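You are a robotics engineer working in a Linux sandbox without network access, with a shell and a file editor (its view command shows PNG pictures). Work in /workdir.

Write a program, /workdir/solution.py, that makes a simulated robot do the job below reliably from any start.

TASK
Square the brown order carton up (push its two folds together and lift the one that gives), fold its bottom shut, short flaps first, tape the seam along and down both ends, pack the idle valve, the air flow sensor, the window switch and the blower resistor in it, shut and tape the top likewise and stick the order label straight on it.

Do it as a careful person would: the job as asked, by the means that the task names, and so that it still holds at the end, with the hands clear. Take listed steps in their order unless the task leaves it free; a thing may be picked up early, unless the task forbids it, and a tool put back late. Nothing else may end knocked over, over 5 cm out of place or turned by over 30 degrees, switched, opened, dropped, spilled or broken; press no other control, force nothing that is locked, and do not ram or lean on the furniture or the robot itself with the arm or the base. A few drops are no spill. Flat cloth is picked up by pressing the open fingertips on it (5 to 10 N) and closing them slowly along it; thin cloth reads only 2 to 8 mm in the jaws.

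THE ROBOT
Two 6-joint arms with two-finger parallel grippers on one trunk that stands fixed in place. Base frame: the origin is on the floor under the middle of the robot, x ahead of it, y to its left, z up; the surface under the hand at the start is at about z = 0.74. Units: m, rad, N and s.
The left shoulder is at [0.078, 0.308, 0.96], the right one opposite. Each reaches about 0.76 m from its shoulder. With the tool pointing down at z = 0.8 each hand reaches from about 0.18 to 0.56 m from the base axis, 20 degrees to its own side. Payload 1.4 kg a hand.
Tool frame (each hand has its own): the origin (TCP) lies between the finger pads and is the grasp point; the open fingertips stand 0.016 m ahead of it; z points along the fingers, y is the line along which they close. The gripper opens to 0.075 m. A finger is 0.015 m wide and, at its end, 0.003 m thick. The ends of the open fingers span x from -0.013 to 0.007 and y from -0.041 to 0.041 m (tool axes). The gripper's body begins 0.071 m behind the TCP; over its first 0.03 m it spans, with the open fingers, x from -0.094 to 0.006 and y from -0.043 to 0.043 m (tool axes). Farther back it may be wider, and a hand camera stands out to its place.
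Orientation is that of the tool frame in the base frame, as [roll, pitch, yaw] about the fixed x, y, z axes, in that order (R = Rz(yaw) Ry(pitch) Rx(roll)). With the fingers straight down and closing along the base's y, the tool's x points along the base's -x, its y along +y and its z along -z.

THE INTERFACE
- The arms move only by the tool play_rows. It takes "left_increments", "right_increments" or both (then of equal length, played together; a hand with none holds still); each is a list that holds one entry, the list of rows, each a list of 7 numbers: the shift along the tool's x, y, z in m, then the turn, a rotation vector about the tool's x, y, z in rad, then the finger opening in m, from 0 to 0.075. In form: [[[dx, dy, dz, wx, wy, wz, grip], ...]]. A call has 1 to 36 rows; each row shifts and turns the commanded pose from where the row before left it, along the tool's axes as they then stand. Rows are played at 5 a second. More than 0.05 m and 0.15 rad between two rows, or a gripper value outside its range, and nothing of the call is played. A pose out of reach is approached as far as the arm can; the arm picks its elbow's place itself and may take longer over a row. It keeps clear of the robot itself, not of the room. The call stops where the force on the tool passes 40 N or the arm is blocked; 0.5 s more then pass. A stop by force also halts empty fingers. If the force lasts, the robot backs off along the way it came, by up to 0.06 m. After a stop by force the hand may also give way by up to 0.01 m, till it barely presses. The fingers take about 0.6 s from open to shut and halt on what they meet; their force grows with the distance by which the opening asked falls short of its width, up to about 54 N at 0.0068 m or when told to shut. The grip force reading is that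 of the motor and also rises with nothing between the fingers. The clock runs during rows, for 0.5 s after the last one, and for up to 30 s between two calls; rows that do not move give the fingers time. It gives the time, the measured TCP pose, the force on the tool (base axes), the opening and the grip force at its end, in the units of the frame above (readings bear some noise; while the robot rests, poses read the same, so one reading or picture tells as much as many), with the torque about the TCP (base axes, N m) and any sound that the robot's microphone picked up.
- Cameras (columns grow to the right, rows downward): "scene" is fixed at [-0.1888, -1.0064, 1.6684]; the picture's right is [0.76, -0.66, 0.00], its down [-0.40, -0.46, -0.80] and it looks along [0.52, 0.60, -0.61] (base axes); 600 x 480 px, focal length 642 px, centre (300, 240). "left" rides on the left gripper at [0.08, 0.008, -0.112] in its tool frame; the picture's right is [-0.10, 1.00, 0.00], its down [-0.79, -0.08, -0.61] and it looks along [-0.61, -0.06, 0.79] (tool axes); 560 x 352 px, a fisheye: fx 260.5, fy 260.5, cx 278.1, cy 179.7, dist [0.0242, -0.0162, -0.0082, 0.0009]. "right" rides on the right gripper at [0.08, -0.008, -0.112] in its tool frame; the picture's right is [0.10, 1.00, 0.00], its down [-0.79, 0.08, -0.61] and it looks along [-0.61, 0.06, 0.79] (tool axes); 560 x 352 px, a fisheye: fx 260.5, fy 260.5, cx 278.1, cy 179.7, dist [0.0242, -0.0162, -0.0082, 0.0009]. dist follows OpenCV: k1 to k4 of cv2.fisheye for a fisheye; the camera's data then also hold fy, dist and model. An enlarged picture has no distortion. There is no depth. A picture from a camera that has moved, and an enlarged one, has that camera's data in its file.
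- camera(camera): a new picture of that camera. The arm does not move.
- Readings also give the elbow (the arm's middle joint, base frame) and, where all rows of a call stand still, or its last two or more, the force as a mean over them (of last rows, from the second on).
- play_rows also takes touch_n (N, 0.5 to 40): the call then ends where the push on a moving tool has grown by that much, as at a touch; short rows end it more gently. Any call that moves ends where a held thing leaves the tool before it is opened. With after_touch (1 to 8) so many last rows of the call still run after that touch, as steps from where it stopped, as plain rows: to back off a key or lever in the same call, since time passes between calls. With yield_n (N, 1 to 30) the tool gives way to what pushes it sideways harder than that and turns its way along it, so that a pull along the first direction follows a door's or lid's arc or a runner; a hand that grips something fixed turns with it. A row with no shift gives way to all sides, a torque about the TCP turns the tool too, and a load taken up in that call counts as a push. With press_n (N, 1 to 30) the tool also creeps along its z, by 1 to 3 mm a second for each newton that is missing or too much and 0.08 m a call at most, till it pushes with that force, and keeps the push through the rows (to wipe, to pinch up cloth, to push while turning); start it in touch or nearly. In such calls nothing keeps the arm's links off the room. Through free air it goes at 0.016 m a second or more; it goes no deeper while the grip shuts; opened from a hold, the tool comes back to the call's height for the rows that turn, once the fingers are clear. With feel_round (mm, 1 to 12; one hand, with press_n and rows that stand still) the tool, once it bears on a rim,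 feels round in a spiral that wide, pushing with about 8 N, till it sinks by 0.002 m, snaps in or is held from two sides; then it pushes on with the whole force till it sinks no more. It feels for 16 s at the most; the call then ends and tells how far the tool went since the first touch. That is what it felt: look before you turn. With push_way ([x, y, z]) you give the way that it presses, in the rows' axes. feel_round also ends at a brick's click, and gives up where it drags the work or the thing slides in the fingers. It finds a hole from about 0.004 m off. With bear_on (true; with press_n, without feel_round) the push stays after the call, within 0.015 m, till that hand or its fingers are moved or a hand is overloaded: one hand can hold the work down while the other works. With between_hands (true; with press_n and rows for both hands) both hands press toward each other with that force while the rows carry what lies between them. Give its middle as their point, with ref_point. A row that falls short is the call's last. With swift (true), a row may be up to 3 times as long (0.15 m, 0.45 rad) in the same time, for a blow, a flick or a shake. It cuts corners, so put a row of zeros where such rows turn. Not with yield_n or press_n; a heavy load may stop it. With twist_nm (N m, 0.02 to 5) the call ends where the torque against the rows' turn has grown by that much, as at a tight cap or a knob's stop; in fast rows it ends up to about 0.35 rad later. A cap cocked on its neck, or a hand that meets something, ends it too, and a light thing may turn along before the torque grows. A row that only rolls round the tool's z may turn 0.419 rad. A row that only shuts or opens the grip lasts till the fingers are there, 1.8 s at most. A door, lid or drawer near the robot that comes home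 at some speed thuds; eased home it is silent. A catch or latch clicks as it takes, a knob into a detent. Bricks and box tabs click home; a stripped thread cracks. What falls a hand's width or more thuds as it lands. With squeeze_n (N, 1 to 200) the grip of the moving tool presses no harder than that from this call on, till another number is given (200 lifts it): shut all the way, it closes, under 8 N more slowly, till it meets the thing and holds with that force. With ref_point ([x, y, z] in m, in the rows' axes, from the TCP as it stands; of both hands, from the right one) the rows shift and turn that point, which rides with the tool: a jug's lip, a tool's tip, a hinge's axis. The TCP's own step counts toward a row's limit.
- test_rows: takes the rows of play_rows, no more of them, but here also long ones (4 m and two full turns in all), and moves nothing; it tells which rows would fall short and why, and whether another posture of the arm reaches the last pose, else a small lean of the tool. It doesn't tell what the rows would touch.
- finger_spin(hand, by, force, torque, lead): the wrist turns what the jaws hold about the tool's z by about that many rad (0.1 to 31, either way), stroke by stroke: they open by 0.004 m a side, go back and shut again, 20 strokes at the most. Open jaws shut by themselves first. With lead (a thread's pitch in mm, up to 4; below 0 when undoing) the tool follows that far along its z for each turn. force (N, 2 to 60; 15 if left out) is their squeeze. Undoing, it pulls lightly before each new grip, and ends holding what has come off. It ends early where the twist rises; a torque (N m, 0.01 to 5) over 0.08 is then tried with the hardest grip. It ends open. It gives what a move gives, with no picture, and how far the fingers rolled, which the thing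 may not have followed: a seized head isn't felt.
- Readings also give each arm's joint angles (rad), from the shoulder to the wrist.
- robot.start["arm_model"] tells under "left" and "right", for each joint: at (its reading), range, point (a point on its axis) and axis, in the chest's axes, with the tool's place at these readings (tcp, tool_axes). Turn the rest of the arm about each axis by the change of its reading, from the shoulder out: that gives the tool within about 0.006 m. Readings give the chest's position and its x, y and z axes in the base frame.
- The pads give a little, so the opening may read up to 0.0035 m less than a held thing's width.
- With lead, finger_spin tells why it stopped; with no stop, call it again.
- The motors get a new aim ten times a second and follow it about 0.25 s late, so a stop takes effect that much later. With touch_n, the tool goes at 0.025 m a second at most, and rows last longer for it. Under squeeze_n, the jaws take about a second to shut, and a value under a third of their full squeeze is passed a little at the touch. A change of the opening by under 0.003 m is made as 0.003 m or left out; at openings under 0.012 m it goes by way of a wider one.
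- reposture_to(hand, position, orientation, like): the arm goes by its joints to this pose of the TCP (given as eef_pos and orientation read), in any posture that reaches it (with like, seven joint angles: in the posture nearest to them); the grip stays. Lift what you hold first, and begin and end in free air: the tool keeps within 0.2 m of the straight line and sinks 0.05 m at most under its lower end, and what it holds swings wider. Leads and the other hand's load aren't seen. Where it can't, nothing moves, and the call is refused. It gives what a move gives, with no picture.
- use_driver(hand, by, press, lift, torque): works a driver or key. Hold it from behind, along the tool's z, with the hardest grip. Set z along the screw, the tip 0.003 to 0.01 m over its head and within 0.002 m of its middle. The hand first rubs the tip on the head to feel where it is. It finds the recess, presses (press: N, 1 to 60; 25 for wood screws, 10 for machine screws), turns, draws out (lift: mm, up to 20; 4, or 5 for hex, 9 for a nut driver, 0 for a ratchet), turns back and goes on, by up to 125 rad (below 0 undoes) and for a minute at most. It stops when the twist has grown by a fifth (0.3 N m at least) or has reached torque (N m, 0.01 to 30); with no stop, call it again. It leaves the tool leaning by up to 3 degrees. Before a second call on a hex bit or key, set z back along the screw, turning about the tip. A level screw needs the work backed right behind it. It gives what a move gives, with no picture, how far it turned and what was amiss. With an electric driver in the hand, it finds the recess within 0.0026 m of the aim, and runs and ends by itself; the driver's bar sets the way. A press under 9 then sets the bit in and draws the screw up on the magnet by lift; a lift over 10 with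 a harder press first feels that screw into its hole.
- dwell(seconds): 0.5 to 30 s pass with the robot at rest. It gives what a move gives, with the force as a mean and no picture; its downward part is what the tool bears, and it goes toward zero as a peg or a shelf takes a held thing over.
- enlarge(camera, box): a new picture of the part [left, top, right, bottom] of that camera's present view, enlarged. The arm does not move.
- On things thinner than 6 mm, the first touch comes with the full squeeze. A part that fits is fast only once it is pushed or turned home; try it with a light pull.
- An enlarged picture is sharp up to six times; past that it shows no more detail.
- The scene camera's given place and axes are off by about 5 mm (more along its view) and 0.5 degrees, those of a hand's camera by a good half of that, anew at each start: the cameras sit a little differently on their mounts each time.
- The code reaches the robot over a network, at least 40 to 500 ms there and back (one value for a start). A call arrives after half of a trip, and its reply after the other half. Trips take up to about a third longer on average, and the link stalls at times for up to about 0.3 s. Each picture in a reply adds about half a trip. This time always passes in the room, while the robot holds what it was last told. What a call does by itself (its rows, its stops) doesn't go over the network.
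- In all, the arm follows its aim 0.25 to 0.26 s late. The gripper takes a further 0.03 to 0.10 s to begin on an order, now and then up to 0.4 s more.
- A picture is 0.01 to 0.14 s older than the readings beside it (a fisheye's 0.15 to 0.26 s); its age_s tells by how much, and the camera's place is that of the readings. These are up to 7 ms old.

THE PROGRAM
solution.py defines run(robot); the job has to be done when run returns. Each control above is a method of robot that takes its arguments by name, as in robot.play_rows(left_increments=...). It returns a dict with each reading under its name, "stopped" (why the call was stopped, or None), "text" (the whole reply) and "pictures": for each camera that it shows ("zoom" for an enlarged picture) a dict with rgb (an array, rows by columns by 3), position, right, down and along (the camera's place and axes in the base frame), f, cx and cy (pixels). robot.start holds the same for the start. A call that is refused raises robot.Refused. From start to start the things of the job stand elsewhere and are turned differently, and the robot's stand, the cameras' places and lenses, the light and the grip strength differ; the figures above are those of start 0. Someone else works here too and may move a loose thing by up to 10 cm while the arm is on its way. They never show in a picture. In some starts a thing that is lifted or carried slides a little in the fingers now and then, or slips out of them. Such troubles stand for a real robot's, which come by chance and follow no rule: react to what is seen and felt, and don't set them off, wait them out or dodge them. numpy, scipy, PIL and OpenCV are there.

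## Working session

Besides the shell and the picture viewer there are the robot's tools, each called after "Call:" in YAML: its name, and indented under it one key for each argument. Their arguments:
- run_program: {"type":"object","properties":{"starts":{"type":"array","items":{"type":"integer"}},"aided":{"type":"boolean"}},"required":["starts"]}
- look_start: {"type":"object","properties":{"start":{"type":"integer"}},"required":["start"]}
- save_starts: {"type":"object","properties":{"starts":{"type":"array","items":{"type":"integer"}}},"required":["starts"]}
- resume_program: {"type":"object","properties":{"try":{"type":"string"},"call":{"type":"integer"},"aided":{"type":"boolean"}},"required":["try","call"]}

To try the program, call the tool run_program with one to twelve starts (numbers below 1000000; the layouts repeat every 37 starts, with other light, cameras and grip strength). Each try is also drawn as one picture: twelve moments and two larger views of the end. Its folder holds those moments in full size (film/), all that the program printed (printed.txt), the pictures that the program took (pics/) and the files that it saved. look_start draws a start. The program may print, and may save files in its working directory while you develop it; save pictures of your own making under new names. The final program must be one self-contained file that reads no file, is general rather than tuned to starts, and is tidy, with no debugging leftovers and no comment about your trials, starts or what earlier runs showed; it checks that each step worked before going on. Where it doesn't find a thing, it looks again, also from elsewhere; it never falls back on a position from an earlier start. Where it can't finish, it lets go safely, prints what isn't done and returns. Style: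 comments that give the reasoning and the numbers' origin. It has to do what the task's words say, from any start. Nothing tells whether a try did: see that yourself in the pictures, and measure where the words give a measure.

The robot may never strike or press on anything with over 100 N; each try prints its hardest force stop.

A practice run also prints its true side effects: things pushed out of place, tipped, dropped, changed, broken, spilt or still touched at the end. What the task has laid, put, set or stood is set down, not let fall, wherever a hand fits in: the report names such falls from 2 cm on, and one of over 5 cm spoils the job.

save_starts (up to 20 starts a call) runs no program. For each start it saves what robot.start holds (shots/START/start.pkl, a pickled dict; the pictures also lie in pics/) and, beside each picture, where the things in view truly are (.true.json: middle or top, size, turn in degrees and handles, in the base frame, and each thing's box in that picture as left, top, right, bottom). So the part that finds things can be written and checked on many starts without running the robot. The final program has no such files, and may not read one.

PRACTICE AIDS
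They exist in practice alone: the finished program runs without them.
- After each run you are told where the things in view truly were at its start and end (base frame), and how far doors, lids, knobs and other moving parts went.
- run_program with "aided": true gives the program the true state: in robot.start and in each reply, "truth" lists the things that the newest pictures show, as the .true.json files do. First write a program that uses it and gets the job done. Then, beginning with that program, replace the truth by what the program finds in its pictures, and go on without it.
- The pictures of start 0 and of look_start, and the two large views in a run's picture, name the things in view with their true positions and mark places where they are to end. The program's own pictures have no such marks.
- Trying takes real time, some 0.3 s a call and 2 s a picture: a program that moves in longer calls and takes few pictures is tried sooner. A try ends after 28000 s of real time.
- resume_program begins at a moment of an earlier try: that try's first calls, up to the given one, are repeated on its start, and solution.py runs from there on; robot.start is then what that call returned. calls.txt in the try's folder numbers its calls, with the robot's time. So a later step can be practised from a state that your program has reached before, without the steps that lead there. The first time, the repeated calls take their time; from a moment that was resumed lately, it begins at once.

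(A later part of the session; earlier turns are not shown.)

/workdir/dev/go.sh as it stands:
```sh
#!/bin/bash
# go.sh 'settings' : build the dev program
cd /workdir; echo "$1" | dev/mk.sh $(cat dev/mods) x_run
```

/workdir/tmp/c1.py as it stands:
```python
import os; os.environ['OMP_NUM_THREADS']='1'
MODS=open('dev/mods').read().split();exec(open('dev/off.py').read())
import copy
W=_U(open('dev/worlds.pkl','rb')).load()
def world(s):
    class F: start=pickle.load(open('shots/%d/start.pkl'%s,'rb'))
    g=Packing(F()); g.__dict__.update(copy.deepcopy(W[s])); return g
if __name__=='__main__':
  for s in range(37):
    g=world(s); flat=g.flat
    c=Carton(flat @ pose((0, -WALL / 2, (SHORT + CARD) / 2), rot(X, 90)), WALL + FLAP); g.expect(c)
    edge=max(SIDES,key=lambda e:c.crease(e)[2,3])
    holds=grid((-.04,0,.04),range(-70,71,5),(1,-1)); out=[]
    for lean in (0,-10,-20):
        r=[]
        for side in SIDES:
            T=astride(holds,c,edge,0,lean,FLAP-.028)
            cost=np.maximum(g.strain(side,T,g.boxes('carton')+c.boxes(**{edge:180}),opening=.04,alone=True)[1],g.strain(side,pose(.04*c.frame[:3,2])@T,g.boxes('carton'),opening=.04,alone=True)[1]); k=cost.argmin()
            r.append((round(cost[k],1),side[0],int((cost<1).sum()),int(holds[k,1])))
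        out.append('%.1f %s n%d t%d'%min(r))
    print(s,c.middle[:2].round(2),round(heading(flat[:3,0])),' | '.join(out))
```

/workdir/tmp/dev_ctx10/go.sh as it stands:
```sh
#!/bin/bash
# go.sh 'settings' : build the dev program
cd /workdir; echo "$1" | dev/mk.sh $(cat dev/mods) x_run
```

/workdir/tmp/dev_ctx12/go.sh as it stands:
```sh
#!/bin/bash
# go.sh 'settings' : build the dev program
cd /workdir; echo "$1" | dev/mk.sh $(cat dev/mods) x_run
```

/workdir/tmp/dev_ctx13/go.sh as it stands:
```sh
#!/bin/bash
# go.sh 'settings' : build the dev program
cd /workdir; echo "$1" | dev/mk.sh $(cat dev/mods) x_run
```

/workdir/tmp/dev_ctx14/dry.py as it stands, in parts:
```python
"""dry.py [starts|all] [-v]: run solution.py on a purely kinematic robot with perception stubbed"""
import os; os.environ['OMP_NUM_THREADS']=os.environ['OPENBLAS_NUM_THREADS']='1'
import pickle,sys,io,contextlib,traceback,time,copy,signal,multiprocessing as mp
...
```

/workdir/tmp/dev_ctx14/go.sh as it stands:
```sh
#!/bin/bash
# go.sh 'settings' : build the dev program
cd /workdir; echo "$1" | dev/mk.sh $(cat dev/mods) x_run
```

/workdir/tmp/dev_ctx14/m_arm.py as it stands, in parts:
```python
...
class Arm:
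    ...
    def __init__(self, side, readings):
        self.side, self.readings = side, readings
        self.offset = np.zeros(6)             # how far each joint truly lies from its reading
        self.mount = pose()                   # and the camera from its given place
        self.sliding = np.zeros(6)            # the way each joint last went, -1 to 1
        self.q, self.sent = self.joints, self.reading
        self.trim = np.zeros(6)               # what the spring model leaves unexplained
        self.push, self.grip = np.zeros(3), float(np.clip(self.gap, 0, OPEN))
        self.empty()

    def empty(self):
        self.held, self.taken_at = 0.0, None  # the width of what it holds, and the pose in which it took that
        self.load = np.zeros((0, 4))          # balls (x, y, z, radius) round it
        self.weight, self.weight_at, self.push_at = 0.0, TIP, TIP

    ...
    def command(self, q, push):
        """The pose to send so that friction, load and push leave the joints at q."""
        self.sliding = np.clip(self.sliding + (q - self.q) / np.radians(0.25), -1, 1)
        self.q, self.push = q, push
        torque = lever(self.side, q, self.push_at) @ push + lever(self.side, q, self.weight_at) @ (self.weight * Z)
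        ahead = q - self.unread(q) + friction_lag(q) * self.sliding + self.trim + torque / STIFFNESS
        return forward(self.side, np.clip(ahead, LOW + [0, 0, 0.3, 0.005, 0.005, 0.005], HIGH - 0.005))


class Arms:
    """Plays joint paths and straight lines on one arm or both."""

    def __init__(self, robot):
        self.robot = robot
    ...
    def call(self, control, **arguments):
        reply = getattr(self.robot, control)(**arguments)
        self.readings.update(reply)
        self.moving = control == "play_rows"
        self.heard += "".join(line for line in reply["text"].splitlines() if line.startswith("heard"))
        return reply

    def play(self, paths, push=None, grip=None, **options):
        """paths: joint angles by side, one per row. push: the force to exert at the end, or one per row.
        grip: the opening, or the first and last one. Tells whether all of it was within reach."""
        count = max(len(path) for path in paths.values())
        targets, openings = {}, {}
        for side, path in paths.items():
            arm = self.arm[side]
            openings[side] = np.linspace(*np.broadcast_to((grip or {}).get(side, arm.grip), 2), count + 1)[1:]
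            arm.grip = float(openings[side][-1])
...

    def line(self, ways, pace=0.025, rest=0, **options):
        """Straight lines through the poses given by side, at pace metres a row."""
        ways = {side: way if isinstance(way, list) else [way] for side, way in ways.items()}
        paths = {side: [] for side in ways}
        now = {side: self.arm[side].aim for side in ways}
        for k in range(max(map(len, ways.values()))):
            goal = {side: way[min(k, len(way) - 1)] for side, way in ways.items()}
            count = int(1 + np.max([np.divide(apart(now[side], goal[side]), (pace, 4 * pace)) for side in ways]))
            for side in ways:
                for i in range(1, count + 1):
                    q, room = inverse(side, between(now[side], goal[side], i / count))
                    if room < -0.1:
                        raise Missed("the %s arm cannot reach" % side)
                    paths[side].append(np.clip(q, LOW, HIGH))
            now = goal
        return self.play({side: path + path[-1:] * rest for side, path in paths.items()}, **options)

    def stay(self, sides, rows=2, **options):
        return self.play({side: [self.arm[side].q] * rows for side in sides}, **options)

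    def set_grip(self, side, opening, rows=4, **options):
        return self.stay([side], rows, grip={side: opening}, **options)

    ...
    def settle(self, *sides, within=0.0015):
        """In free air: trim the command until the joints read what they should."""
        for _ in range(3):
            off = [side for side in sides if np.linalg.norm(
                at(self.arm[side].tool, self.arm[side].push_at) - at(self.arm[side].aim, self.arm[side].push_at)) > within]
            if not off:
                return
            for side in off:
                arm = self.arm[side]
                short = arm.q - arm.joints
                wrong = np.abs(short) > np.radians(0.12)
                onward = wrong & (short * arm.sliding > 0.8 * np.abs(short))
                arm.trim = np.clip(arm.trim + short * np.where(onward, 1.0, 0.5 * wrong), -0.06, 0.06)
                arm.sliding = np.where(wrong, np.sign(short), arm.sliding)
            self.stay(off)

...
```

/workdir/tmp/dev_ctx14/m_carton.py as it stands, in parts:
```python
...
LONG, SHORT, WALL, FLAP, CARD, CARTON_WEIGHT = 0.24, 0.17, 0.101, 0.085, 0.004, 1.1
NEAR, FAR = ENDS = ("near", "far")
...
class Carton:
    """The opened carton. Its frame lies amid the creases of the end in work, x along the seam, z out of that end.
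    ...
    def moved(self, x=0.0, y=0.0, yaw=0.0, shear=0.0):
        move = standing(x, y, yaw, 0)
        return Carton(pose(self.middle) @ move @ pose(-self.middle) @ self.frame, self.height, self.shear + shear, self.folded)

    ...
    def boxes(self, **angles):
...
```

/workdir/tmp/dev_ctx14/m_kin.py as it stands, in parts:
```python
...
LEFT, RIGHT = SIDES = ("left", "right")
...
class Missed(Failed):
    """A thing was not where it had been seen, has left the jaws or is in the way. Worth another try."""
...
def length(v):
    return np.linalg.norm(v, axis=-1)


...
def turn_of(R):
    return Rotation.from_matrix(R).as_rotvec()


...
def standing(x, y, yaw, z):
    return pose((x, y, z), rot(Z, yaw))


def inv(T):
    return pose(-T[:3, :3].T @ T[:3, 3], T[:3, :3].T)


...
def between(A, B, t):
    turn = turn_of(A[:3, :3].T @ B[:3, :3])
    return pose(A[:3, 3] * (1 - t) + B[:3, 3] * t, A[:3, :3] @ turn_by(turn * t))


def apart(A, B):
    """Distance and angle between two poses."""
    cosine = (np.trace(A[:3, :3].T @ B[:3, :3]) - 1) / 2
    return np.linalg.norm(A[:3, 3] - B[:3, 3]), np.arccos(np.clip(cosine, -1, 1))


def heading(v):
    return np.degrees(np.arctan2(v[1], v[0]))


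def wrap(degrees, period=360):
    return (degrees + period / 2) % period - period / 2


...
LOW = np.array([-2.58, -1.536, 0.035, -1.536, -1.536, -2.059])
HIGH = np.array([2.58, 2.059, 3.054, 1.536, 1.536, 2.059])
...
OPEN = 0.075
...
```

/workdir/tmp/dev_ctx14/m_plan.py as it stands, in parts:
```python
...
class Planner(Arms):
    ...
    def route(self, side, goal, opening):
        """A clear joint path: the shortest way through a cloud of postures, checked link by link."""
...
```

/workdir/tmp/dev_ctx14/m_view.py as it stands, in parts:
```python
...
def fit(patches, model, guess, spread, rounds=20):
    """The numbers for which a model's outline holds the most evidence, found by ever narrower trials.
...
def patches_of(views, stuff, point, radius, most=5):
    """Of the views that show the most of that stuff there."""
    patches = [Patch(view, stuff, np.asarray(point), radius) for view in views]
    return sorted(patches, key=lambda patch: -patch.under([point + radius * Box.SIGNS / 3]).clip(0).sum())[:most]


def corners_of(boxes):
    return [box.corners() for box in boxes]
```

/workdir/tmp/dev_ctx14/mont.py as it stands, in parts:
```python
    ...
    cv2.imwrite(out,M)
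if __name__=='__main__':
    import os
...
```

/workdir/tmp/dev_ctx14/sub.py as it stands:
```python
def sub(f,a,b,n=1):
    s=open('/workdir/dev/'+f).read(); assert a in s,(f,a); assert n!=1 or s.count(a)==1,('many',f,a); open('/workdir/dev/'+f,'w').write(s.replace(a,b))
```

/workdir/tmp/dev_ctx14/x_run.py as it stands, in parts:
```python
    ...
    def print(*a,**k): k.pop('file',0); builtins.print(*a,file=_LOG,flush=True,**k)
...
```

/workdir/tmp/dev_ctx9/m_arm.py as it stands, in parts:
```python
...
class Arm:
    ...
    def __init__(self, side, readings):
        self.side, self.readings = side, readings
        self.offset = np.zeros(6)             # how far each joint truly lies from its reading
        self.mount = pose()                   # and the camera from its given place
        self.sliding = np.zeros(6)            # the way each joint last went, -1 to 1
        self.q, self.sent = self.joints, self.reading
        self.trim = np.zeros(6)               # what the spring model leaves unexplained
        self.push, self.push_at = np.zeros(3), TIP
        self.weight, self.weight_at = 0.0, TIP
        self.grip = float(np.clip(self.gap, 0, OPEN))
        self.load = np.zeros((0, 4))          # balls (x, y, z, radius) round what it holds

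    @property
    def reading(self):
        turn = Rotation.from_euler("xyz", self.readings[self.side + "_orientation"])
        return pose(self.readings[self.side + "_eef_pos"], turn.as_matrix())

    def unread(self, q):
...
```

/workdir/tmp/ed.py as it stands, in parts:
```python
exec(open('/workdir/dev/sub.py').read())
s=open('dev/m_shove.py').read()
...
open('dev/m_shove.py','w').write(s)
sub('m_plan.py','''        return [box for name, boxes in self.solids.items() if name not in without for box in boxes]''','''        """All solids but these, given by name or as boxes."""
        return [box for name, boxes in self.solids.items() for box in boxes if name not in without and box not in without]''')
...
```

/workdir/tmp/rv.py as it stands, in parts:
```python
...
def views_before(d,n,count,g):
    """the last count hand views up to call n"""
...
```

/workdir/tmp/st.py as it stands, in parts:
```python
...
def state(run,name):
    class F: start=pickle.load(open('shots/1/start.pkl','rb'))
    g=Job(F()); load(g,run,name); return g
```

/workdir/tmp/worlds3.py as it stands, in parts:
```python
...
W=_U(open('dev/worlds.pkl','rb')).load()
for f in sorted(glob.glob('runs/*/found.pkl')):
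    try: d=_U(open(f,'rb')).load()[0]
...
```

```bash
cd /workdir && cat dev/m_view.py tmp/g4.py tmp/rv.py; sed -n 1,60p dev/m_eyes.py
```

```text
# ------------------------------------------------------------------ pictures
# Things are told apart by their warmth, the logarithm of red over blue, which shade hardly
# changes. Counted from the blue table's, it is 0.35 for grey, 0.73 for card and over 1.1 for the gun.

class View:
    """One picture. Its frame has x to the right, y down and z along the view."""

    ANGLES = np.linspace(0, 1.3, 400)

    def __init__(self, name, picture):
        self.name, self.rgb = name, np.ascontiguousarray(picture["rgb"])
        self.frame = pose(picture["position"], frame_zx(picture["along"], picture["right"]))
        self.focal = np.array([picture["f"], picture["fy"]])
        self.centre = np.array([picture["cx"], picture["cy"]])
        self.radii = self.ANGLES * np.polyval([*picture["dist"][::-1], 1], self.ANGLES ** 2)
        self.all_rays = np.float32(self.rays(np.indices(self.rgb.shape[:2])[::-1].transpose(1, 2, 0)))
        self.hidden = self.all_rays[..., 2] < 0.5         # the fisheye's picture ends 60 degrees off its axis
        self.read_colours()

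    def read_colours(self):
        logs = np.log(cv2.GaussianBlur(np.float32(self.rgb), (0, 0), 0.6) + 10)
        warmth, light = logs[..., 0] - logs[..., 2], logs.mean(-1)
        blue = (warmth < -0.27) & ~self.hidden
        # The cameras balance their colours as they go; where no table is in sight its usual values serve.
        table = (np.median(warmth[blue]), np.median(light[blue])) if blue.sum() > 3000 else (-0.4, 4.85)
        self.warmth, self.light = warmth - table[0], light - table[1]
        self.off_table = np.zeros_like(blue)
        self.green = logs[..., 1] - (logs[..., 0] + logs[..., 2]) / 2

    def evidence(self, stuff):
        """For each pixel, from 1 if it surely shows that stuff to -1 if surely not."""
        if stuff == "card":
            sure = np.minimum((self.warmth - 0.53) / 0.1, np.maximum(1.2 - self.warmth, 0) / 0.1)
        elif stuff == "gun":
            sure = np.minimum((self.warmth - 0.53) / 0.1, np.where(self.off_table, (self.warmth - 0.93) / 0.15, 1).clip(0))
        elif stuff == "tape":
            sure = (self.warmth - 0.88) / 0.1
        elif stuff == "red":
            sure = np.minimum((self.warmth - 0.8) / 0.1, (-self.green - 0.12) / 0.08)
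        elif stuff == "paper":
            sure = np.minimum((self.light - 0.2) / 0.1, (0.2 - np.abs(self.warmth - 0.36)) / 0.06)
            sure = cv2.morphologyEx(sure, cv2.MORPH_CLOSE, np.ones((7, 7)))       # over the print
        else:                                             # anything but the table
            black = np.minimum((-self.light - 0.75) / 0.2, (self.warmth - 0.09) / 0.06)
            sure = np.maximum.reduce([(self.warmth - 0.17) / 0.08, (self.green - 0.12) / 0.05, black])
        if stuff == "part":                               # none of the four is brown, but for the yellow numbers on them
            sure = np.minimum(sure, cv2.morphologyEx((0.58 - self.warmth) / 0.08, cv2.MORPH_CLOSE, np.ones((21, 21))))
        if stuff in ("card", "gun"):
            # Blur takes about a pixel off these outlines.
            sure = cv2.dilate(sure, cv2.getStructuringElement(cv2.MORPH_CROSS, (3, 3)))
        return np.float32(np.clip(sure, -1, np.where(self.off_table, 0.25, 1))) * ~self.hidden

    def mark_table(self, outline, height):
        """The floor is as brown as the card, so what is not seen against the table proves little."""
        corners = (np.c_[outline, np.full(len(outline), height)] - self.frame[:3, 3]) @ self.frame[:3, :3]
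        self.off_table = (self.all_rays @ np.float32(cross(corners, np.roll(corners, -1, 0)).T) > 0).any(-1)

    def project(self, points):
        local = (np.asarray(points) - self.frame[:3, 3]) @ self.frame[:3, :3]
        radius = np.interp(np.arctan2(length(local[..., :2]), local[..., 2]), self.ANGLES, self.radii)
        return unit(local[..., :2]) * radius[..., None] * self.focal + self.centre

    def rays(self, pixels):
        """In the camera's own axes."""
        flat = (np.asarray(pixels) - self.centre) / self.focal
        angle = np.interp(length(flat), self.radii, self.ANGLES)[..., None]
        return np.concatenate([unit(flat) * np.sin(angle), np.cos(angle)], -1)

    def sample(self, image, points, beyond=0):
        """An image of this picture's size, read where a sheet of points appears."""
        return cv2.remap(np.float32(image), np.float32(self.project(points)), None, cv2.INTER_LINEAR, borderValue=beyond)

    def hide(self, centres, radii):
        """Mark what these balls cover; those that hold the camera itself cover nothing."""
        local = (centres - self.frame[:3, 3]) @ self.frame[:3, :3]
        ahead = length(local) > radii + 0.05
        cones = np.arcsin((radii[ahead] + 0.004) / length(local[ahead]))
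        self.hidden |= (self.all_rays @ np.float32(unit(local[ahead]).T) > np.float32(np.cos(cones))).any(-1)

    def hide_boxes(self, boxes, margin=0.006, nearer=np.inf):
        for box in boxes:
            self.hidden |= box.entry(self.frame[:3, 3], self.all_rays @ self.frame[:3, :3].T, margin) < nearer


class Patch:
    """A view's evidence round a point, as a camera without distortion would show it."""

    def __init__(self, view, stuff, point, radius):
        way = point - view.frame[:3, 3]
        self.frame = pose(view.frame[:3, 3], frame_zx(way, view.frame[:3, 0]))
        self.half = int(np.clip(radius / 0.0012, 70, 180))
        self.focal = self.half / np.tan(np.arcsin(min(radius / length(way), 0.82)))
        rows, columns = (np.indices((2 * self.half, 2 * self.half)) - self.half) / self.focal
        rays = np.dstack([columns, rows, np.ones_like(rows)])
        # Each pixel counts as much as it covers of the real picture, but no more than from 0.4 m away.
        self.evidence = view.sample(view.evidence(stuff), at(self.frame, rays))
        self.evidence *= (view.focal[0] / self.focal * min(length(way) / 0.4, 1)) ** 2 / length(rays) ** 3

    def under(self, solids):
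        """The evidence within the outline of some convex solids, each given by its corners."""
        mask = np.zeros(self.evidence.shape, np.uint8)
        for corners in solids:
            local = (corners - self.frame[:3, 3]) @ self.frame[:3, :3]
            pixels = local[:, :2] / np.maximum(local[:, 2:], 0.01) * self.focal + self.half
            cv2.fillConvexPoly(mask, cv2.convexHull(np.int32(16 * pixels)), 1, shift=4)
        return self.evidence[mask.view(bool)]


def agreement(evidence):
    return evidence.sum() / (np.abs(evidence).sum() + 30)


def fit(patches, model, guess, spread, rounds=20):
    """The numbers for which a model's outline holds the most evidence, found by ever narrower trials.
    Also gives the mean evidence within that outline: near 1 if the thing is really there."""
    random, count = np.random.default_rng(0), 12 + 4 * len(guess)
    middle, shape = np.zeros(len(guess)), np.eye(len(guess))

    def evidence(steps):
        solids = model(*(guess + steps * spread))
        return np.concatenate([patch.under(solids) for patch in patches])

    for _ in range(rounds):
        trials = random.multivariate_normal(middle, shape, count)
        best = trials[np.argsort([10 * steps @ steps - evidence(steps).sum() for steps in trials])[:count // 4]]
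        shape = 0.55 * shape + 0.45 * (best - middle).T @ (best - middle) / len(best)
        middle = best.mean(0)
    return guess + middle * spread, agreement(evidence(middle))


def patches_of(views, stuff, point, radius, most=5):
    """Of the views that show the most of that stuff there."""
    patches = [Patch(view, stuff, np.asarray(point), radius) for view in views]
    return sorted(patches, key=lambda patch: -patch.under([point + radius * Box.SIGNS / 3]).clip(0).sum())[:most]


def corners_of(boxes):
    return [box.corners() for box in boxes]
exec(open('tmp/rv.py').read())
d='runs/088_start66'; g=state(d[5:],'ready0')
p=loadpic(sorted(glob.glob(d+'/pics/*right.png'))[-1])
RING=np.array([ROLL+.0375*rot(Z,a)@X+GUN_HALF*Z for a in range(95,266,4)])
I=[]
for f in sorted(glob.glob(d+'/hand*.png')):
    p['rgb']=cv2.imread(f)[...,::-1]; v=View(RIGHT,p); v.frame=TAPING_GRIP@g.eye[RIGHT][0]
    dark=cv2.blur(cv2.morphologyEx(v.light,cv2.MORPH_BLACKHAT,np.ones((9,9))),(3,3))
    S=grid(*[np.linspace(-.014,.014,29)]*3); t=time.time(); sc=v.sample(dark,RING+S[:,None]).mean(1); k=sc.argmax()
    # 6 dof
    m=lambda x:at(pose(x[:3]*.001+ROLL+GUN_HALF*Z,turn_by(np.r_[x[3:],0]*.0175)),RING-ROLL-GUN_HALF*Z)
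    r=minimize(lambda x:-v.sample(dark,m(x)[None]).mean(),np.r_[S[k]*1000,0,0],method='Nelder-Mead',options=dict(initial_simplex=np.r_[S[k]*1000,0,0]+np.vstack([np.zeros(5),2*np.eye(5)])))
    print(f[-8:-4],(S[k]*1000).round(),sc[k].round(2),r.x.round(1),-r.fun.round(2))
    o=v.rgb[:200,100:420,::-1].copy()
    for c in v.project(RING+S[k])-(100,0): cv2.circle(o,tuple(np.int32(c.round())),1,(0,255,0),-1)
    for a,b in ((1,5),(3,7),(5,7)): cv2.polylines(o,[np.int32(v.project(np.linspace(GUN_SHAPE[1][a],GUN_SHAPE[1][b],9))-(100,0))],False,(0,255,255))
    I.append(o)
cv2.imwrite('tmp/a.png',np.hstack(I[1:3]+I[5:7]))
exec(open('tmp/st.py').read())
import re,glob
def views_before(d,n,count,g):
    """the last count hand views up to call n"""
    calls=[l for l in open(d+'/calls.txt').read().split('\n') if l.strip()]; k=0; files=[]
    pics=sorted([f for f in glob.glob(d+'/pics/*.png') if '/000_' not in f],key=lambda f:int(f.split('/')[-1].split('_')[0]))
    cams=[l for l in calls if re.search(r'camera|enlarge',l)]
    num=lambda l:int(re.search(r'\d+',l)[0])
    sel=[f for f,l in zip(pics,cams) if num(l)<=n][-count:]; views=[]
    for f in sel:
        p=loadpic(f); side=f.split('_')[-1][:-4]; v=View(side,p); a=g.arm[side]
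        nominal=g.eye[side][0]@inv(a.mount); q=inverse(side,v.frame@inv(nominal))[0]; a.sliding=np.zeros(6); q=q+a.unread(q)
        v.joints,v.frame=q,forward(side,q)@g.eye[side][0]; v.hide(*body_balls(side,q,0)); v.mark_table(g.outline,g.table); views.append(v)
    return views

# ------------------------------------------------------------------ looking round
# The readings are off by a degree or two in every joint, anew at each start. Both hands
# first take pictures from these postures (degrees; left, right). They stay 0.12 m over the table
# and short of the sheet's stand, see all of the table twice, and tell the joints' errors apart.

TOUR = np.radians([[[-35, 5, 80, 60, -40, -105], [-55, -5, 95, 75, 30, -10]],
                   [[-65, 30, 60, 65, 20, -35], [-55, -5, 140, 10, 45, 10]],
                   [[-30, -5, 90, 70, 0, -5], [-20, -40, 120, 60, 20, 40]],
                   [[-75, 0, 145, 35, 75, 60], [-30, -45, 130, 30, -5, -20]],
                   [[-25, -10, 75, 70, -10, -80], [25, -5, 110, 75, -30, -25]],
                   [[10, -25, 105, 50, -40, -5], [55, 0, 70, 75, -10, -10]],
                   [[30, -15, 140, 30, -35, -50], [50, 20, 55, 75, -25, 60]]])


def matched_rays(views):
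    """For each two views, the rays to the features that both show."""
    sift, found, pairs = cv2.SIFT_create(1500, contrastThreshold=0.02), [], {}
    for view in views:
        points, looks = sift.detectAndCompute(cv2.cvtColor(view.rgb, cv2.COLOR_RGB2GRAY), np.uint8(~view.hidden))
        if len(points) < 2:
            raise Failed("a hand's camera shows nothing")
        found.append((view.rays([point.pt for point in points]), np.sqrt(looks / looks.sum(1, keepdims=True))))
    for i, j in zip(*np.triu_indices(len(views), 1)):
        alike = found[i][1] @ found[j][1].T
        best, (second, first) = alike.argmax(1), np.partition(alike, -2, 1)[:, -2:].T
        sure = (1 - first < 0.6 * (1 - second)) & (alike.argmax(0)[best] == np.arange(len(best)))
        if sure.sum() >= 15:
            pairs[i, j] = found[i][0][sure], found[j][0][best[sure]]
    return pairs


def calibrate(views):
    """The joint offsets and camera mounts with which matched rays meet; the views' frames are put right too.
    Gives six offsets and the mount's shift and turn for each arm."""
    pairs, count = matched_rays(views), len(views)
    # The spread of each unknown, as the robot's description has it; each single posture may be off by 0.06 degrees.
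    spread = np.r_[np.tile([0.02, 0.008, 0.008, 0.06, 0.04, 0.06] + [0.002, 0.002, 0.006] + [0.005] * 3, 2), [0.001] * 6 * count]
    mounts = [inv(forward(view.name, view.joints)) @ view.frame for view in views]
    errors = np.zeros(len(spread))
    for tolerance in (0.05, 0.02, 0.008, 0.004, 0.002, 0.002, 0.002):
        effects = np.zeros((count, 6, len(errors)))       # of each unknown on each camera's place and turn
        for k, view in enumerate(views):
            arm, own = 12 * SIDES.index(view.name) + np.arange(12), 24 + 6 * k + np.arange(6)
            tool, points, axes = skeleton(view.name, view.joints + errors[arm[:6]] + errors[own])
            view.frame = tool @ mounts[k] @ pose(errors[arm[6:9]], turn_by(errors[arm[9:]]))
            effects[k][:, arm[:6]] = effects[k][:, own] = np.c_[cross(axes, view.frame[:3, 3] - points), axes].T
            effects[k][:3, arm[6:9]] = effects[k][3:, arm[9:]] = view.frame[:3, :3]
        curvature, slope = np.diag(spread ** -2), errors / spread ** 2
        for (i, j), (a, b) in pairs.items():
            a, b = a @ views[i].frame[:3, :3].T, b @ views[j].frame[:3, :3].T
            base = views[i].frame[:3, 3] - views[j].frame[:3, 3]
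            scale = np.hypot(length(cross(a, base)), length(cross(b, base)))
            miss = cross(a, b) @ base / scale
            shift = cross(a, b) - np.outer(cross(a, b) @ unit(base), unit(base))
            rows = np.c_[shift, cross(a, cross(b, base)), -shift, cross(b, cross(base, a))] / scale[:, None]
            weighed = rows.T / (1 + (miss / tolerance) ** 2) ** 2 / 0.002 ** 2
            effect = np.vstack(effects[[i, j]])
            curvature += effect.T @ (weighed @ rows) @ effect
            slope += effect.T @ (weighed @ miss)
```

```bash
cd /workdir && python3 - <<'EOF'
exec(open('/workdir/dev/sub.py').read())
s=open('dev/m_arm.py').read()
a=s.index("    def play(self"); b=s.index("    def line(self")
s=s[:a]+'''    def command_afresh(self, arm):
        """Rows count from the robot's command, which it replaces by the measured pose when a call is stopped or
        ends out of reach. This gives the command outright; if that is refused, it has been replaced."""
        turn = Rotation.from_matrix(arm.sent[:3, :3]).as_euler("xyz")
        with suppress(self.robot.Refused):
            if not self.call("reposture_to", hand=arm.side, position=arm.sent[:3, 3].tolist(), orientation=turn.tolist(),
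                             like=list(self.readings[arm.side + "_joint angles"]))["stopped"]:
                return
        arm.sent = arm.reading

    def play(self, paths, push=None, grip=None, **options):
        """paths: joint angles by side, one per row. push: the force to exert at the end. grip: the opening, or the first and last one."""
        count, steps = max(map(len, paths.values())), []
        arms = [self.arm[side] for side in paths]
        for arm, path in zip(arms, paths.values()):
            openings = np.linspace(*np.broadcast_to((grip or {}).get(arm.side, arm.grip), 2), count + 1)[1:]
            forces = np.linspace(arm.push, (push or {}).get(arm.side, arm.push), count + 1)[1:]
            steps.append([(arm.command(path[min(k, len(path) - 1)], forces[k]), openings[k]) for k in range(count)])
            arm.grip = float(openings[-1])
        steps = list(zip(*steps))
        while steps:
            rows = []
            while steps and len(rows) < 36:
                # A row may span 0.05 m and 0.15 rad at most.
                pieces = int(1 + np.max([np.divide(apart(arm.sent, T), (0.048, 0.145)) for arm, (T, _) in zip(arms, steps[0])]))
                rows.append([arm.row_to(between(arm.sent, T, 1 / pieces), opening) for arm, (T, opening) in zip(arms, steps[0])])
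                if pieces == 1:
                    del steps[0]
            reply = self.call("play_rows", **{side + "_increments": [list(own)] for side, own in zip(paths, zip(*rows))}, **options)
            if reply["stopped"]:
                for arm in self.arm.values():
                    arm.slacken()
                    self.command_afresh(arm)
                raise Missed(reply["stopped"])
            if "out of reach" in reply["text"]:
                for arm in arms:
                    self.command_afresh(arm)
        if any(arm.held and not arm.holding for arm in arms):
            raise Missed("a thing has slipped out of the jaws")

'''+s[b:]
open('dev/m_arm.py','w').write(s)
sub('m_arm.py','''        self.q, self.sent = self.joints, self.reading
        self.trim = np.zeros(6)               # what the spring model leaves unexplained
        self.push, self.grip = np.zeros(3), float(np.clip(self.gap, 0, OPEN))
        self.empty()
''','''        self.grip = float(np.clip(self.gap, 0, OPEN))
        self.slacken()
        self.empty()

    def slacken(self):
        self.q, self.sent, self.push = self.joints, self.reading, np.zeros(3)
        self.trim = np.zeros(6)               # what the spring model leaves unexplained
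''')
sub('m_arm.py','''HIGH - 0.005))

''','''HIGH - 0.005))

    def row_to(self, T, opening):
        step, self.sent = inv(self.sent) @ T, T
        return [float(value) for value in (*step[:3, 3], *turn_of(step[:3, :3]), opening)]

''')
sub('m_arm.py',"        return self.play({side: path + path[-1:] * rest","        self.play({side: path + path[-1:] * rest")
sub('m_arm.py',"        return self.play({side: [self.arm[side].q] * rows","        self.play({side: [self.arm[side].q] * rows")
sub('m_arm.py',"        return self.stay([side], rows, grip","        self.stay([side], rows, grip")
sub('m_plan.py','''        for _ in range(3):
            path = self.route(side, np.clip(goal, LOW, HIGH), opening)
            if self.play({side: path}, push={side: np.zeros(3)}, grip={side: opening}):
                return
        raise Missed("the %s arm is blocked on its way" % side)
''','''        self.play({side: self.route(side, np.clip(goal, LOW, HIGH), opening)}, push={side: 0 * Z}, grip={side: opening})
        if apart(self.arm[side].tool, T)[0] > 0.05:
            raise Missed("the %s arm is blocked on its way" % side)
''')
EOF
grep -n "push={[a-zA-Z]*: *\(np\.\|\[\)\|pushes\|forces" dev/m_*.py | grep -v m_arm | cut -c1-200; sed -n 62,116p dev/m_eyes.py; cat dev/x_fold.py | head -70
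```

```text
dev/m_erect.py:95:        """One fingertip stands behind the lower fold. The other pushes the raised fold towards it and lifts it.
dev/m_shove.py:62:        depth, stride, pushes = min(2 * thing.half[2], 0.03), gyration / 27, []
dev/m_shove.py:71:                pushes += [(cost, side, where, np.array([np.linalg.matrix_power(step, k) for k in range(0, count, 2)]))
dev/m_shove.py:73:        if not pushes:
dev/m_shove.py:75:        ease, steps = np.array([push[0] for push in pushes]) / 100, np.array([push[3][-1] for push in pushes])
dev/m_shove.py:82:            _, side, where, way = pushes[k]
dev/m_tape.py:231:        """The drag bends the wrist aside, by about 0.006 for each newton. So the hand pushes back towards the seam."""
    return errors[:24].reshape(2, 12)


class Seeing(Planner):

    def look(self, side):
        arm = self.arm[side]
        if self.moving:                       # the arm follows late, and a picture is up to 0.26 s old
            self.wait(0.5)
        view = View(side, self.call("camera", camera=side)["pictures"][side])
        view.joints, view.frame = arm.joints, arm.tool @ inv(arm.reading) @ view.frame @ arm.mount
        for body in self.arm.values():
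            centres, radii = body_balls(body.side, body.joints, body.gap, body.load)
            view.hide(centres, radii)
        return view

    def survey(self):
        """Pictures of the whole table, which also calibrate the arms."""
        views = []
        for arm in self.arm.values():
            arm.grip = 0
        for postures in TOUR:
            rows = 3 + int(max(np.abs((q - self.arm[side].q) * SWEEP).max() for side, q in zip(SIDES, postures)) / 0.03)
            self.play({side: [*np.linspace(self.arm[side].q, q, rows), q, q] for side, q in zip(SIDES, postures)})
            views += [self.look(side) for side in SIDES]
        for arm, errors in zip(self.arm.values(), calibrate(views)):
            arm.offset, arm.mount = errors[:6], pose(errors[6:9], turn_by(errors[9:]))
            arm.q = arm.q + arm.offset
        self.eye = {view.name: (inv(self.arm[view.name].tool) @ view.frame, view, ~view.hidden) for view in views[-2:]}
        return views

    def share_seen(self, side, tools, points, past=()):
        """How many of these points the hand's camera shows, past the fingers and some boxes, for each tool pose."""
        mount, view, clear = self.eye[side]
        cameras = tools @ mount
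        ways = points - cameras[:, None, :3, 3]
        shown = view.sample(clear, at(view.frame, ways @ cameras[:, :3, :3]))
        for box in past:
            shown *= box.entry(cameras[:, None, :3, 3], ways) > 1
        return shown.mean(1)

    def look_at(self, side, points, distance, again=0, past=()):
        """Move the hand no more than it takes to see the points from above, and look. Each time again it goes elsewhere."""
        arm, middle = self.arm[side], points.mean(0)
        random = np.random.default_rng(again)
        q = np.clip(arm.q + random.normal(0, 0.7, (6000, 6)) * random.uniform(size=(6000, 1)), LOW + 0.1, HIGH - 0.1)
        tools = forward(side, q)
        way = middle - (tools @ self.eye[side][0])[:, :3, 3]
        travel = np.abs((q - arm.q) * SWEEP).max(1)
        costs = (2 * np.abs(travel - 0.2 * (again > 0)) - 3 * self.share_seen(side, tools, points, past) + 1.5 * unit(way)[:, 2]
                 + 2 * np.log(length(way) / distance) ** 2 + 10 * (q[:, 2] < 0.6))
        good = np.argsort(costs)[:500]
        cramped = self.gaps(side, q[good], self.boxes())[1].min(1) < 0.035
        self.go(side, tools[good[cramped.argmin()]], 0)
        return self.look(side)
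import sys
DRY='dry' in sys.argv[0]
def say(*a,**k): print(*a,file=sys.stderr if DRY else sys.stdout,**k)
def show(side,way,w,tag=''):
    say(tag,[tuple(int(v) for v in np.degrees([np.pi-q[1:4].sum(),q[4],q[5]]).round()) for q in inverse(side,np.array(way))[0]])
def why(g,side,way,boxes,opening=None):
    out=[]
    for k,T in enumerate(way):
        q,room=inverse(side,T); c,r=body_balls(side,q,g.arm[side].grip if opening is None else opening,g.arm[side].load)
        bx=boxes[k] if isinstance(boxes[0],list) else boxes
        D=np.array([b.distance(c)-r for b in bx]+[g.gaps(side,q,[],opening)[1]])[:,2:]; i,j=np.unravel_index(D.argmin(),D.shape)
        out.append('room %.2f box%d ball%d %.0f'%(room,i,j+2,1000*D.min()))
    say(' | '.join(out))
def note(g,side,way,costs): show(side,way,0,sys._getframe(1).f_code.co_name+' '+side+str(np.round(costs,2)))
TRACE=True
def trace(g,side,tag,short=0):
    if TRACE:
        a=g.arm[side]; print('  ',side[0],tag,'err',((at(a.tool,a.push_at)-at(a.aim,a.push_at))*1000).round(),a.force.round(),end=''); None if short else angles(g) if TRACE>1 else print()
def truth_line():
    short = lambda k: ''.join(w[0] for w in k.split())
    return ' '.join('%s=%.0f' % (short(k), t['now']) for k, t in sorted(TRUTH.items(), key=lambda x: x[0].split()[::-1]) if 'now' in t and abs(t['now'])>2.5 and k not in ('back wall','right wall') and not ('bottom' in k and abs(t['now']-90)<1.5))
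def seen(g,views,c,match):
    B=box_of(TRUTH,0)
    print('  seen [%d] t=%.0f match %.3f'%(NCALL[0],g.readings['clock'],match),c.middle.round(3),'yaw %.1f shear %.1f'%(heading(c.frame[:3,0]),c.shear),'moved',((c.middle-g.carton.middle)*1000).round()[:2],'| true',truth_line(),*([] if B is None else [((c.middle-B[:3,3])*1000).round(),wrap(heading(c.frame[:3,0])-heading(B[:3,0]),180).round(1)])); TRUTH.clear()
    cv2.imwrite('seen%04d.jpg'%NCALL[0],np.hstack([overlay(v,c.boxes(),1) for v in views]))
def seen_gun(g,views,match,G):
    t=TRUTH.get('red tape gun'); print('  gun [%d] match %.2f'%(NCALL[0],match),G[:3,3].round(3),round(heading(G[:3,0])),*([((G[:3,3]-t['centre'])*1000).round(),round(wrap(heading(G[:3,0])-t['yaw']),1)] if t else []))
    if len(views)<5 and not DRY: cv2.imwrite('seen%04d.jpg'%NCALL[0],np.hstack([overlay(v,[at(G,s) for s in GUN_SHAPE],1) for v in views]))
def gun_error(g):
    if DRY or not g.carton: return
    a=g.arm[RIGHT]; G=a.tool@inv(g.gun_hold); TRUTH.clear(); TRACE>1 and cam(g,'scene'); t=TRUTH.get('red tape gun'); C=g.carton.frame
    print('  [%d] gap %.4f roller'%(NCALL[0],a.gap),(at(inv(C)@G,ROLLER)*1000).round(),'F',(a.force@C[:3,:3]).round(),'gun-true',((G[:3,3]-t['centre'])*1000).round() if t else None,truth_line(),end=''); box_of(TRUTH) is None and print()
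    TRACE>1 and zoomat(g,at(G,ROLLER),150)

NAMES=('idle valve','air flow sensor','window switch','blower resistor')
def seen_parts(g,views,found):
    print('  parts [%d]'%NCALL[0],' | '.join('%.3f %.3f y%d m%.2f'%(*p[:2,3],wrap(heading(p[:3,0]),180),m) for p,m in found))
    if len(views)<5: cv2.imwrite('part%04d.jpg'%NCALL[0],np.hstack([overlay(v,[part_box(p,PART) for p,m in found],1) for v in views]))
def parts_true(g):
    if DRY: return
    print('   true',' | '.join('%s %s y%d t%d'%(n[0],(at(inv(g.carton.frame),TRUTH[n]['centre'])*1000).round(),wrap(TRUTH[n]['yaw']-heading(g.carton.frame[:3,0]),180),TRUTH[n].get('tilt',0)) for n in NAMES if n in TRUTH))
def label_true(g,side):
    if DRY or TRACE<2: return
    a=g.arm[side]; TRUTH.clear(); cam(g,'scene'); t=TRUTH.get('order label',{}); f=TRUTH.get('label feeder',{})
    print('  [%d] gap %.4f tip'%(NCALL[0],a.gap),a.tip.round(3),'err',((a.tip-at(a.aim,TIP))*1000).round(),'F',a.force.round(),'label',t.get('centre'),t.get('yaw'),'tilt',t.get('tilt'),t.get('foot_top_z'),t.get('size'),'feeder',f.get('centre'))
    zoomat(g,t.get('centre',a.tip),110)
```

```bash
cd /workdir && grep -h "seen \[" runs/088_start66/log.txt | cut -c1-190 | head -24; for d in runs/082_start*; do grep -h "seen \[" $d/log.txt | grep -E "b[bt]f=[345][0-9].*f[bt]f=[345][0-9]" | head -3 | sed 's/.*match//' | cut -c1-170; done; cat tmp/st.py | head -30
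```

```text
  seen [139] t=368 match 0.899 [ 0.473 -0.195  0.857] yaw -48.8 shear 0.5 moved [-7.  0.] | true fbf=47 lbf=87 rbf=93 lw=90 [ -2. -20. -12.] -3.3
  seen [150] t=395 match 0.961 [ 0.469 -0.206  0.857] yaw -51.5 shear -0.2 moved [ -4. -11.] | true bbf=50 fbf=47 lbf=88 rbf=93 lw=89 [ -6. -18. -12.] -1.6
  seen [159] t=421 match 0.972 [ 0.487 -0.237  0.857] yaw -52.5 shear -2.7 moved [ 0. -8.] | true bbf=50 fbf=47 lbf=88 rbf=93 lw=89 [ -6. -27. -12.] -3.6
  seen [204] t=514 match 0.977 [ 0.457 -0.259  0.857] yaw -50.9 shear -0.8 moved [-30. -22.] | true fbf=63 rbf=92 lw=89 [ -6. -21. -11.] -2.9
  seen [248] t=616 match 0.933 [ 0.449 -0.252  0.857] yaw -46.8 shear 0.7 moved [-5.  5.] | true bbf=54 fbf=42 lbf=87 rbf=92 lw=89 [ -8. -18. -12.] -2.2
  seen [256] t=634 match 0.961 [ 0.491 -0.219  0.857] yaw -48.5 shear -0.0 moved [-2. -8.] | true bbf=53 fbf=42 lbf=87 rbf=92 lw=89 [ -5. -24. -12.] -1.8
  seen [278] t=683 match 0.997 [ 0.458 -0.243  0.857] yaw -48.6 shear -0.3 moved [-33. -24.] | true fbf=48 rbf=92 lw=90 [ -6. -22. -12.] -4.9
  seen [327] t=791 match 0.972 [ 0.457 -0.226  0.857] yaw -54.6 shear -2.2 moved [ 2. 13.] | true bbf=50 fbf=38 lbf=87 rbf=92 lw=89 [ -4. -15. -12.] -2.4
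  seen [335] t=809 match 0.981 [ 0.494 -0.227  0.857] yaw -47.9 shear -3.3 moved [ 13. -19.] | true bbf=50 fbf=38 lbf=87 rbf=92 lw=89 [  8. -35. -12.] -1.5
  seen [357] t=858 match 0.996 [ 0.441 -0.244  0.857] yaw -57.8 shear -1.3 moved [-53. -16.] | true fbf=48 rbf=92 ftf=4 lw=90 [-11. -21. -11.] -6.2
  seen [406] t=966 match 0.964 [ 0.441 -0.241  0.857] yaw -58.1 shear -1.8 moved [-6. -0.] | true bbf=53 fbf=40 lbf=87 rbf=92 ftf=3 lw=90 [ -6. -15. -12.] -2.6
  seen [414] t=986 match 0.982 [ 0.496 -0.234  0.857] yaw -47.5 shear -5.1 moved [ 14. -22.] | true bbf=53 fbf=40 lbf=87 rbf=92 lw=89 [  9. -38. -12.] -1.6
  seen [436] t=1033 match 0.951 [ 0.486 -0.246  0.857] yaw -51.5 shear -12.5 moved [-10. -11.] | true fbf=38 rbf=92 ftf=9 lw=88 [ 11. -32. -11.] -6.1
  seen [483] t=1138 match 0.954 [ 0.428 -0.215  0.857] yaw -54.0 shear -3.3 moved [-43.  24.] | true bbf=54 fbf=37 lbf=88 rbf=92 ftf=3 lw=88 [ -5. -15. -12.] -2.5
  seen [491] t=1158 match 0.992 [ 0.465 -0.196  0.857] yaw -56.1 shear -0.3 moved [ -3. -11.] | true bbf=53 fbf=37 lbf=88 rbf=92 lw=88 [ -2. -20. -12.] -3.4
  seen [500] t=1183 match 0.943 [ 0.501 -0.256  0.857] yaw -45.2 shear -4.9 moved [  6. -20.] | true bbf=53 fbf=37 lbf=88 rbf=92 lw=88 [ -4. -28. -12.] -3.6
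  seen [519] t=1227 match 0.988 [ 0.515 -0.261  0.857] yaw -47.3 shear -9.4 moved [13. -5.] | true bbf=53 fbf=37 lbf=88 rbf=92 lw=88 [  9. -33. -12.] -5.7
  seen [537] t=1264 match 0.987 [ 0.517 -0.264  0.857] yaw -47.4 shear -12.1 moved [ 2. -3.] | true bbf=53 fbf=37 lbf=88 rbf=92 lw=88 [ 12. -35. -12.] -5.8
  seen [555] t=1301 match 0.988 [ 0.518 -0.263  0.857] yaw -47.0 shear -10.8 moved [0. 1.] | true bbf=53 fbf=37 lbf=88 rbf=92 lw=88 [ 12. -34. -12.] -5.4
  seen [599] t=1383 match 0.847 [ 0.493 -0.263  0.857] yaw -45.6 shear -1.4 moved [-24.  -1.] | true fbf=37 rbf=92 ftf=7 lw=88 [ -5. -24. -12.] -3.3
  seen [602] t=1388 match 0.944 [ 0.495 -0.267  0.857] yaw -45.5 shear 0.3 moved [-22.  -4.] | true fbf=37 rbf=92 lw=88 [ -3. -26. -12.] -2.3
  seen [646] t=1483 match 0.969 [ 0.477 -0.254  0.857] yaw -42.8 shear -0.1 moved [-15.   9.] | true bbf=54 fbf=46 lbf=88 rbf=92 lw=89 [ -7. -17. -12.] -2.9
  seen [668] t=1529 match 0.982 [ 0.456 -0.289  0.857] yaw -44.7 shear -0.2 moved [-21. -35.] | true fbf=45 rbf=92 btf=3 lw=89 [ -7. -22. -11.] -2.5
  seen [714] t=1635 match 0.981 [ 0.447 -0.28   0.857] yaw -47.9 shear -1.2 moved [-4.  4.] | true bbf=50 fbf=47 lbf=87 rbf=92 ftf=5 lw=90 [-17. -19. -12.] -3.5
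 0.908 [ 0.447 -0.272  0.87 ] yaw -55.6 shear -0.0 moved [15. 16.] | true bbf=50 fbf=37 rbf=92 lw=88 [10. 12. -7.] 1.1
 0.980 [ 0.432 -0.24   0.869] yaw -50.5 shear -1.3 moved [ 0. 10.] | true bbf=49 fbf=38 lbf=88 rbf=92 lw=88 [-2.  1. -7.] 1.4
 0.785 [ 0.442 -0.239  0.786] yaw -47.8 shear 0.0 moved [ 2. 13.] | true btf=38 ftf=35 ltf=87 rtf=90 lw=89 [ 4.  0. -6.] 0.6
 0.711 [ 0.441 -0.237  0.786] yaw -48.0 shear 0.0 moved [ 1. 15.] | true btf=38 ftf=35 ltf=87 rtf=90 lw=89 [ 2.  2. -6.] 0.5
 0.987 [ 0.482 -0.185  0.88 ] yaw -51.3 shear -0.5 moved [ 5. 16.] | true bbf=46 fbf=41 lbf=88 rbf=95 lw=89 [-9. -7. -5.] -1.6
 0.967 [ 0.509 -0.168  0.797] yaw -42.5 shear 0.0 moved [-3. 37.] | true btf=36 ftf=49 ltf=88 rtf=92 lw=90 [-9. -7. -3.] -1.5
 0.952 [ 0.518 -0.195  0.797] yaw -43.1 shear 0.0 moved [ 13. -30.] | true btf=47 ftf=52 ltf=88 rtf=91 lw=90 [-11.  -4.  -3.] -2.1
 0.984 [ 0.468 -0.167  0.877] yaw -42.3 shear -0.1 moved [6. 2.] | true bbf=44 fbf=50 lbf=92 rbf=88 lw=89 [-5. -2. -2.] -0.7
 0.974 [ 0.507 -0.215  0.877] yaw -42.9 shear 0.4 moved [ 40. -48.] | true bbf=46 fbf=53 rbf=88 lw=88 [-7.  0. -2.] 0.5
 0.984 [ 0.489 -0.178  0.794] yaw -44.0 shear 0.0 moved [-5. -1.] | true btf=46 ftf=44 ltf=89 rtf=88 lw=89 [-9. -4. -1.] 0.2
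 0.965 [ 0.437 -0.235  0.865] yaw -44.1 shear -2.4 moved [-7. 11.] | true bbf=50 fbf=46 rbf=93 lw=88 [-2.  2. -9.] 1.7
 0.974 [ 0.475 -0.117  0.882] yaw -40.5 shear 0.5 moved [14. 19.] | true bbf=46 fbf=42 lbf=88 lw=89 [-0. 12. -5.] 2.5
 0.981 [ 0.463 -0.143  0.882] yaw -39.6 shear -0.1 moved [-12. -26.] | true bbf=53 fbf=41 lw=88 [-14.   5.  -5.] 3.0
 0.984 [ 0.464 -0.145  0.882] yaw -40.8 shear -1.5 moved [ 1. -2.] | true bbf=53 fbf=41 lw=88 [-13.   3.  -5.] 1.9
 0.983 [ 0.474 -0.168  0.878] yaw -49.4 shear -0.5 moved [ 2. 14.] | true bbf=50 fbf=41 lbf=88 lw=88 [-11. -11.  -4.] -1.0
 0.991 [ 0.468 -0.138  0.862] yaw -41.8 shear -1.0 moved [-2.  6.] | true bbf=49 fbf=44 lbf=88 lw=88 [ -2. -16.  -5.] -0.6
 0.969 [ 0.497 -0.15   0.862] yaw -44.4 shear -3.0 moved [7. 8.] | true bbf=49 fbf=44 lbf=88 lw=88 [ 10. -14.  -5.] -1.4
 0.991 [ 0.478 -0.147  0.779] yaw -44.0 shear 0.0 moved [-11.   7.] | true btf=44 ftf=49 ltf=88 rtf=89 lw=89 [ -3. -16.  -4.] -1.7
 0.986 [ 0.469 -0.187  0.857] yaw -48.5 shear -2.4 moved [-3.  9.] | true bbf=51 fbf=39 lbf=88 rbf=93 lw=88 [-12. -27. -12.] -2.0
 0.964 [ 0.517 -0.216  0.857] yaw -48.7 shear 0.1 moved [15.  8.] | true bbf=51 fbf=39 lbf=88 rbf=93 lw=89 [ -2. -23. -12.] -3.7
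 -0.003 [ 0.282 -0.155  0.857] yaw -66.8 shear -0.5 moved [-234.   60.] | true bbf=50 fbf=48 lbf=87 rbf=92 lw=90 [ 25. -56.  58.] 23.1
 0.987 [ 0.48  -0.14   0.872] yaw -40.1 shear -0.8 moved [ 3. 15.] | true bbf=49 fbf=46 btf=-3 lw=88 [ 1.  8. -9.] 0.4
 0.985 [ 0.47  -0.157  0.789] yaw -44.7 shear 0.0 moved [-6. -4.] | true btf=45 ftf=48 ltf=88 rtf=90 lw=89 [-5.  2. -7.] 0.4
exec(open('tmp/c1.py').read().split("if __name")[0])
DRY=True
def state(run,name):
    class F: start=pickle.load(open('shots/1/start.pkl','rb'))
    g=Job(F()); load(g,run,name); return g
```

```bash
cd /workdir && dev/go.sh '' && cat > tmp/fc.py <<'EOF'
import os; os.environ['OMP_NUM_THREADS']=os.environ['OPENBLAS_NUM_THREADS']='1'
exec(open('tmp/rv.py').read())
import multiprocessing as mp
def fitv(patches,carton,sh,fl):
    def mv(c,x,y,yaw,s,l,r):
        c=c.moved(x,y,yaw,s); c.folded[LEFT]+=l; c.folded[RIGHT]+=r; return c
    for spread in ((0.012,0.012,4,sh,fl,fl),(0.05,0.05,15,sh,0,0),(0.006,0.006,3,sh,fl/2,fl/2)):
        ch,m=fit(patches,lambda *a:corners_of(mv(carton,*a).boxes()),np.zeros(6),spread); carton=mv(carton,*ch)
        if m>.95 and length(ch[:2])<.025: break
    return carton,m
def one(d):
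    g=state(d[5:],'found' if os.path.exists(d+'/found.pkl') else 'ready0'); out=[]
    calls=[l.split() for l in open(d+'/calls.txt') if l[0].isdigit()]
    for l in open(d+'/log.txt'):
        m=re.match(r'  seen \[(\d+)\].*match (\S+) \[(.*?)\] yaw (\S+).*true (.*) \[(.*)\] (\S+)',l)
        if not m or float(m[2])<.85: continue
        A=dict((k,int(v)) for k,v in re.findall(r'(\w+)=(-?\d+)',m[5])); mid=np.array(m[3].split(),float)
        e='b' if mid[2]>.83 else 't'
        if not (30<A.get('b%sf'%e,0)<60 and 30<A.get('f%sf'%e,0)<60): continue
        n=int(m[1]); cnt=1+(calls[n-2][-1]=='camera'); err=np.array(m[6].split(),float); yaw=float(m[4]); dy=float(m[7])
        views=views_before(d,n,cnt,g); H=WALL+FLAP if e=='b' else WALL+.004
        c=Carton(standing(*mid[:2],yaw,mid[2]+WALL/2),H,0,{NEAR:87,FAR:90,LEFT:45,RIGHT:45})
        P=patches_of(views,'card',c.middle,.25); row=[cnt,*err[:2],dy]
        for sh,fl in ((0,0),(0,6)):
            f,mm=fitv(P,c,sh,fl); row+=[*(err+1000*(f.middle-mid))[:2],dy+wrap(heading(f.frame[:3,0])-yaw)]
        out.append(row+[f.folded[LEFT],f.folded[RIGHT],A['b%sf'%e],A['f%sf'%e]])
        if len(out)>11: break
    return d,np.array(out)
if __name__=='__main__':
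    for d,o in mp.Pool(2).imap(one,['runs/088_start66']+sorted(glob.glob('runs/082_start[456]*'))):
        if len(o)>2: builtins.print(d,len(o),'std',o[:,1:10].std(0).round(1)); 
        if '088' in d: builtins.print(o.round().astype(int))
EOF
timeout 550 python3 tmp/fc.py
```

```text
Traceback (most recent call last):
  File "/workdir/tmp/fc.py", line 31, in <module>
    if len(o)>2: builtins.print(d,len(o),'std',o[:,1:10].std(0).round(1));
                 ^^^^^^^^
NameError: name 'builtins' is not defined. Did you forget to import 'builtins'?
```

```bash
cd /workdir && sed -i 's/^import multiprocessing as mp/import multiprocessing as mp,builtins/' tmp/fc.py && timeout 550 python3 tmp/fc.py
```

```text
runs/088_start66 12 std [ 6.1  7.9  1.2 24.3 23.8  5.8 25.  23.3  4.7]
[[  1  -6 -18  -2  -6 -18  -2  -6 -18  -2  45  45  50  47]
 [  2  -6 -27  -4 -32 -15  -2 -32 -15  -2  57  33  50  47]
 [  1  -8 -18  -2  -9 -18  -2  -9 -18  -2  45  45  54  42]
 [  2  -5 -24  -2 -33 -43   2 -21 -37  -5  63  42  53  42]
 [  1  -4 -15  -2  38 -49   6  38 -48   7  49  37  50  38]
 [  2   8 -35  -2   2 -66   8  15 -60   1  52  40  50  38]
 [  1  -6 -15  -3  43 -29  17  53 -24  11  52  38  53  40]
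 [  2   9 -38  -2   4 -51   2   4 -51   2  45  45  53  40]
 [  1  -5 -15  -2  11   1   2  11   1   2  45  45  54  37]
 [  2  -2 -20  -3  25 -89   8  25 -89   8  85  42  53  37]
 [  2  -4 -28  -4  -4 -28  -4  -4 -28  -4  45  45  53  37]
 [  2   9 -33  -6 -29 -26  -1 -29 -26   0  49  45  53  37]]
runs/082_start47 3 std [0.9 1.4 0.3 0.5 1.8 0.5 0.2 1.7 0.3]
runs/082_start50 3 std [1.6 1.6 0.5 2.1 2.4 0.4 2.3 2.5 0.3]
runs/082_start60 12 std [6.3 5.6 1.  5.  3.4 1.2 5.1 3.4 1.1]
runs/082_start64 3 std [5.9 0.9 0.5 4.3 0.6 0.3 4.4 0.4 0.2]
```

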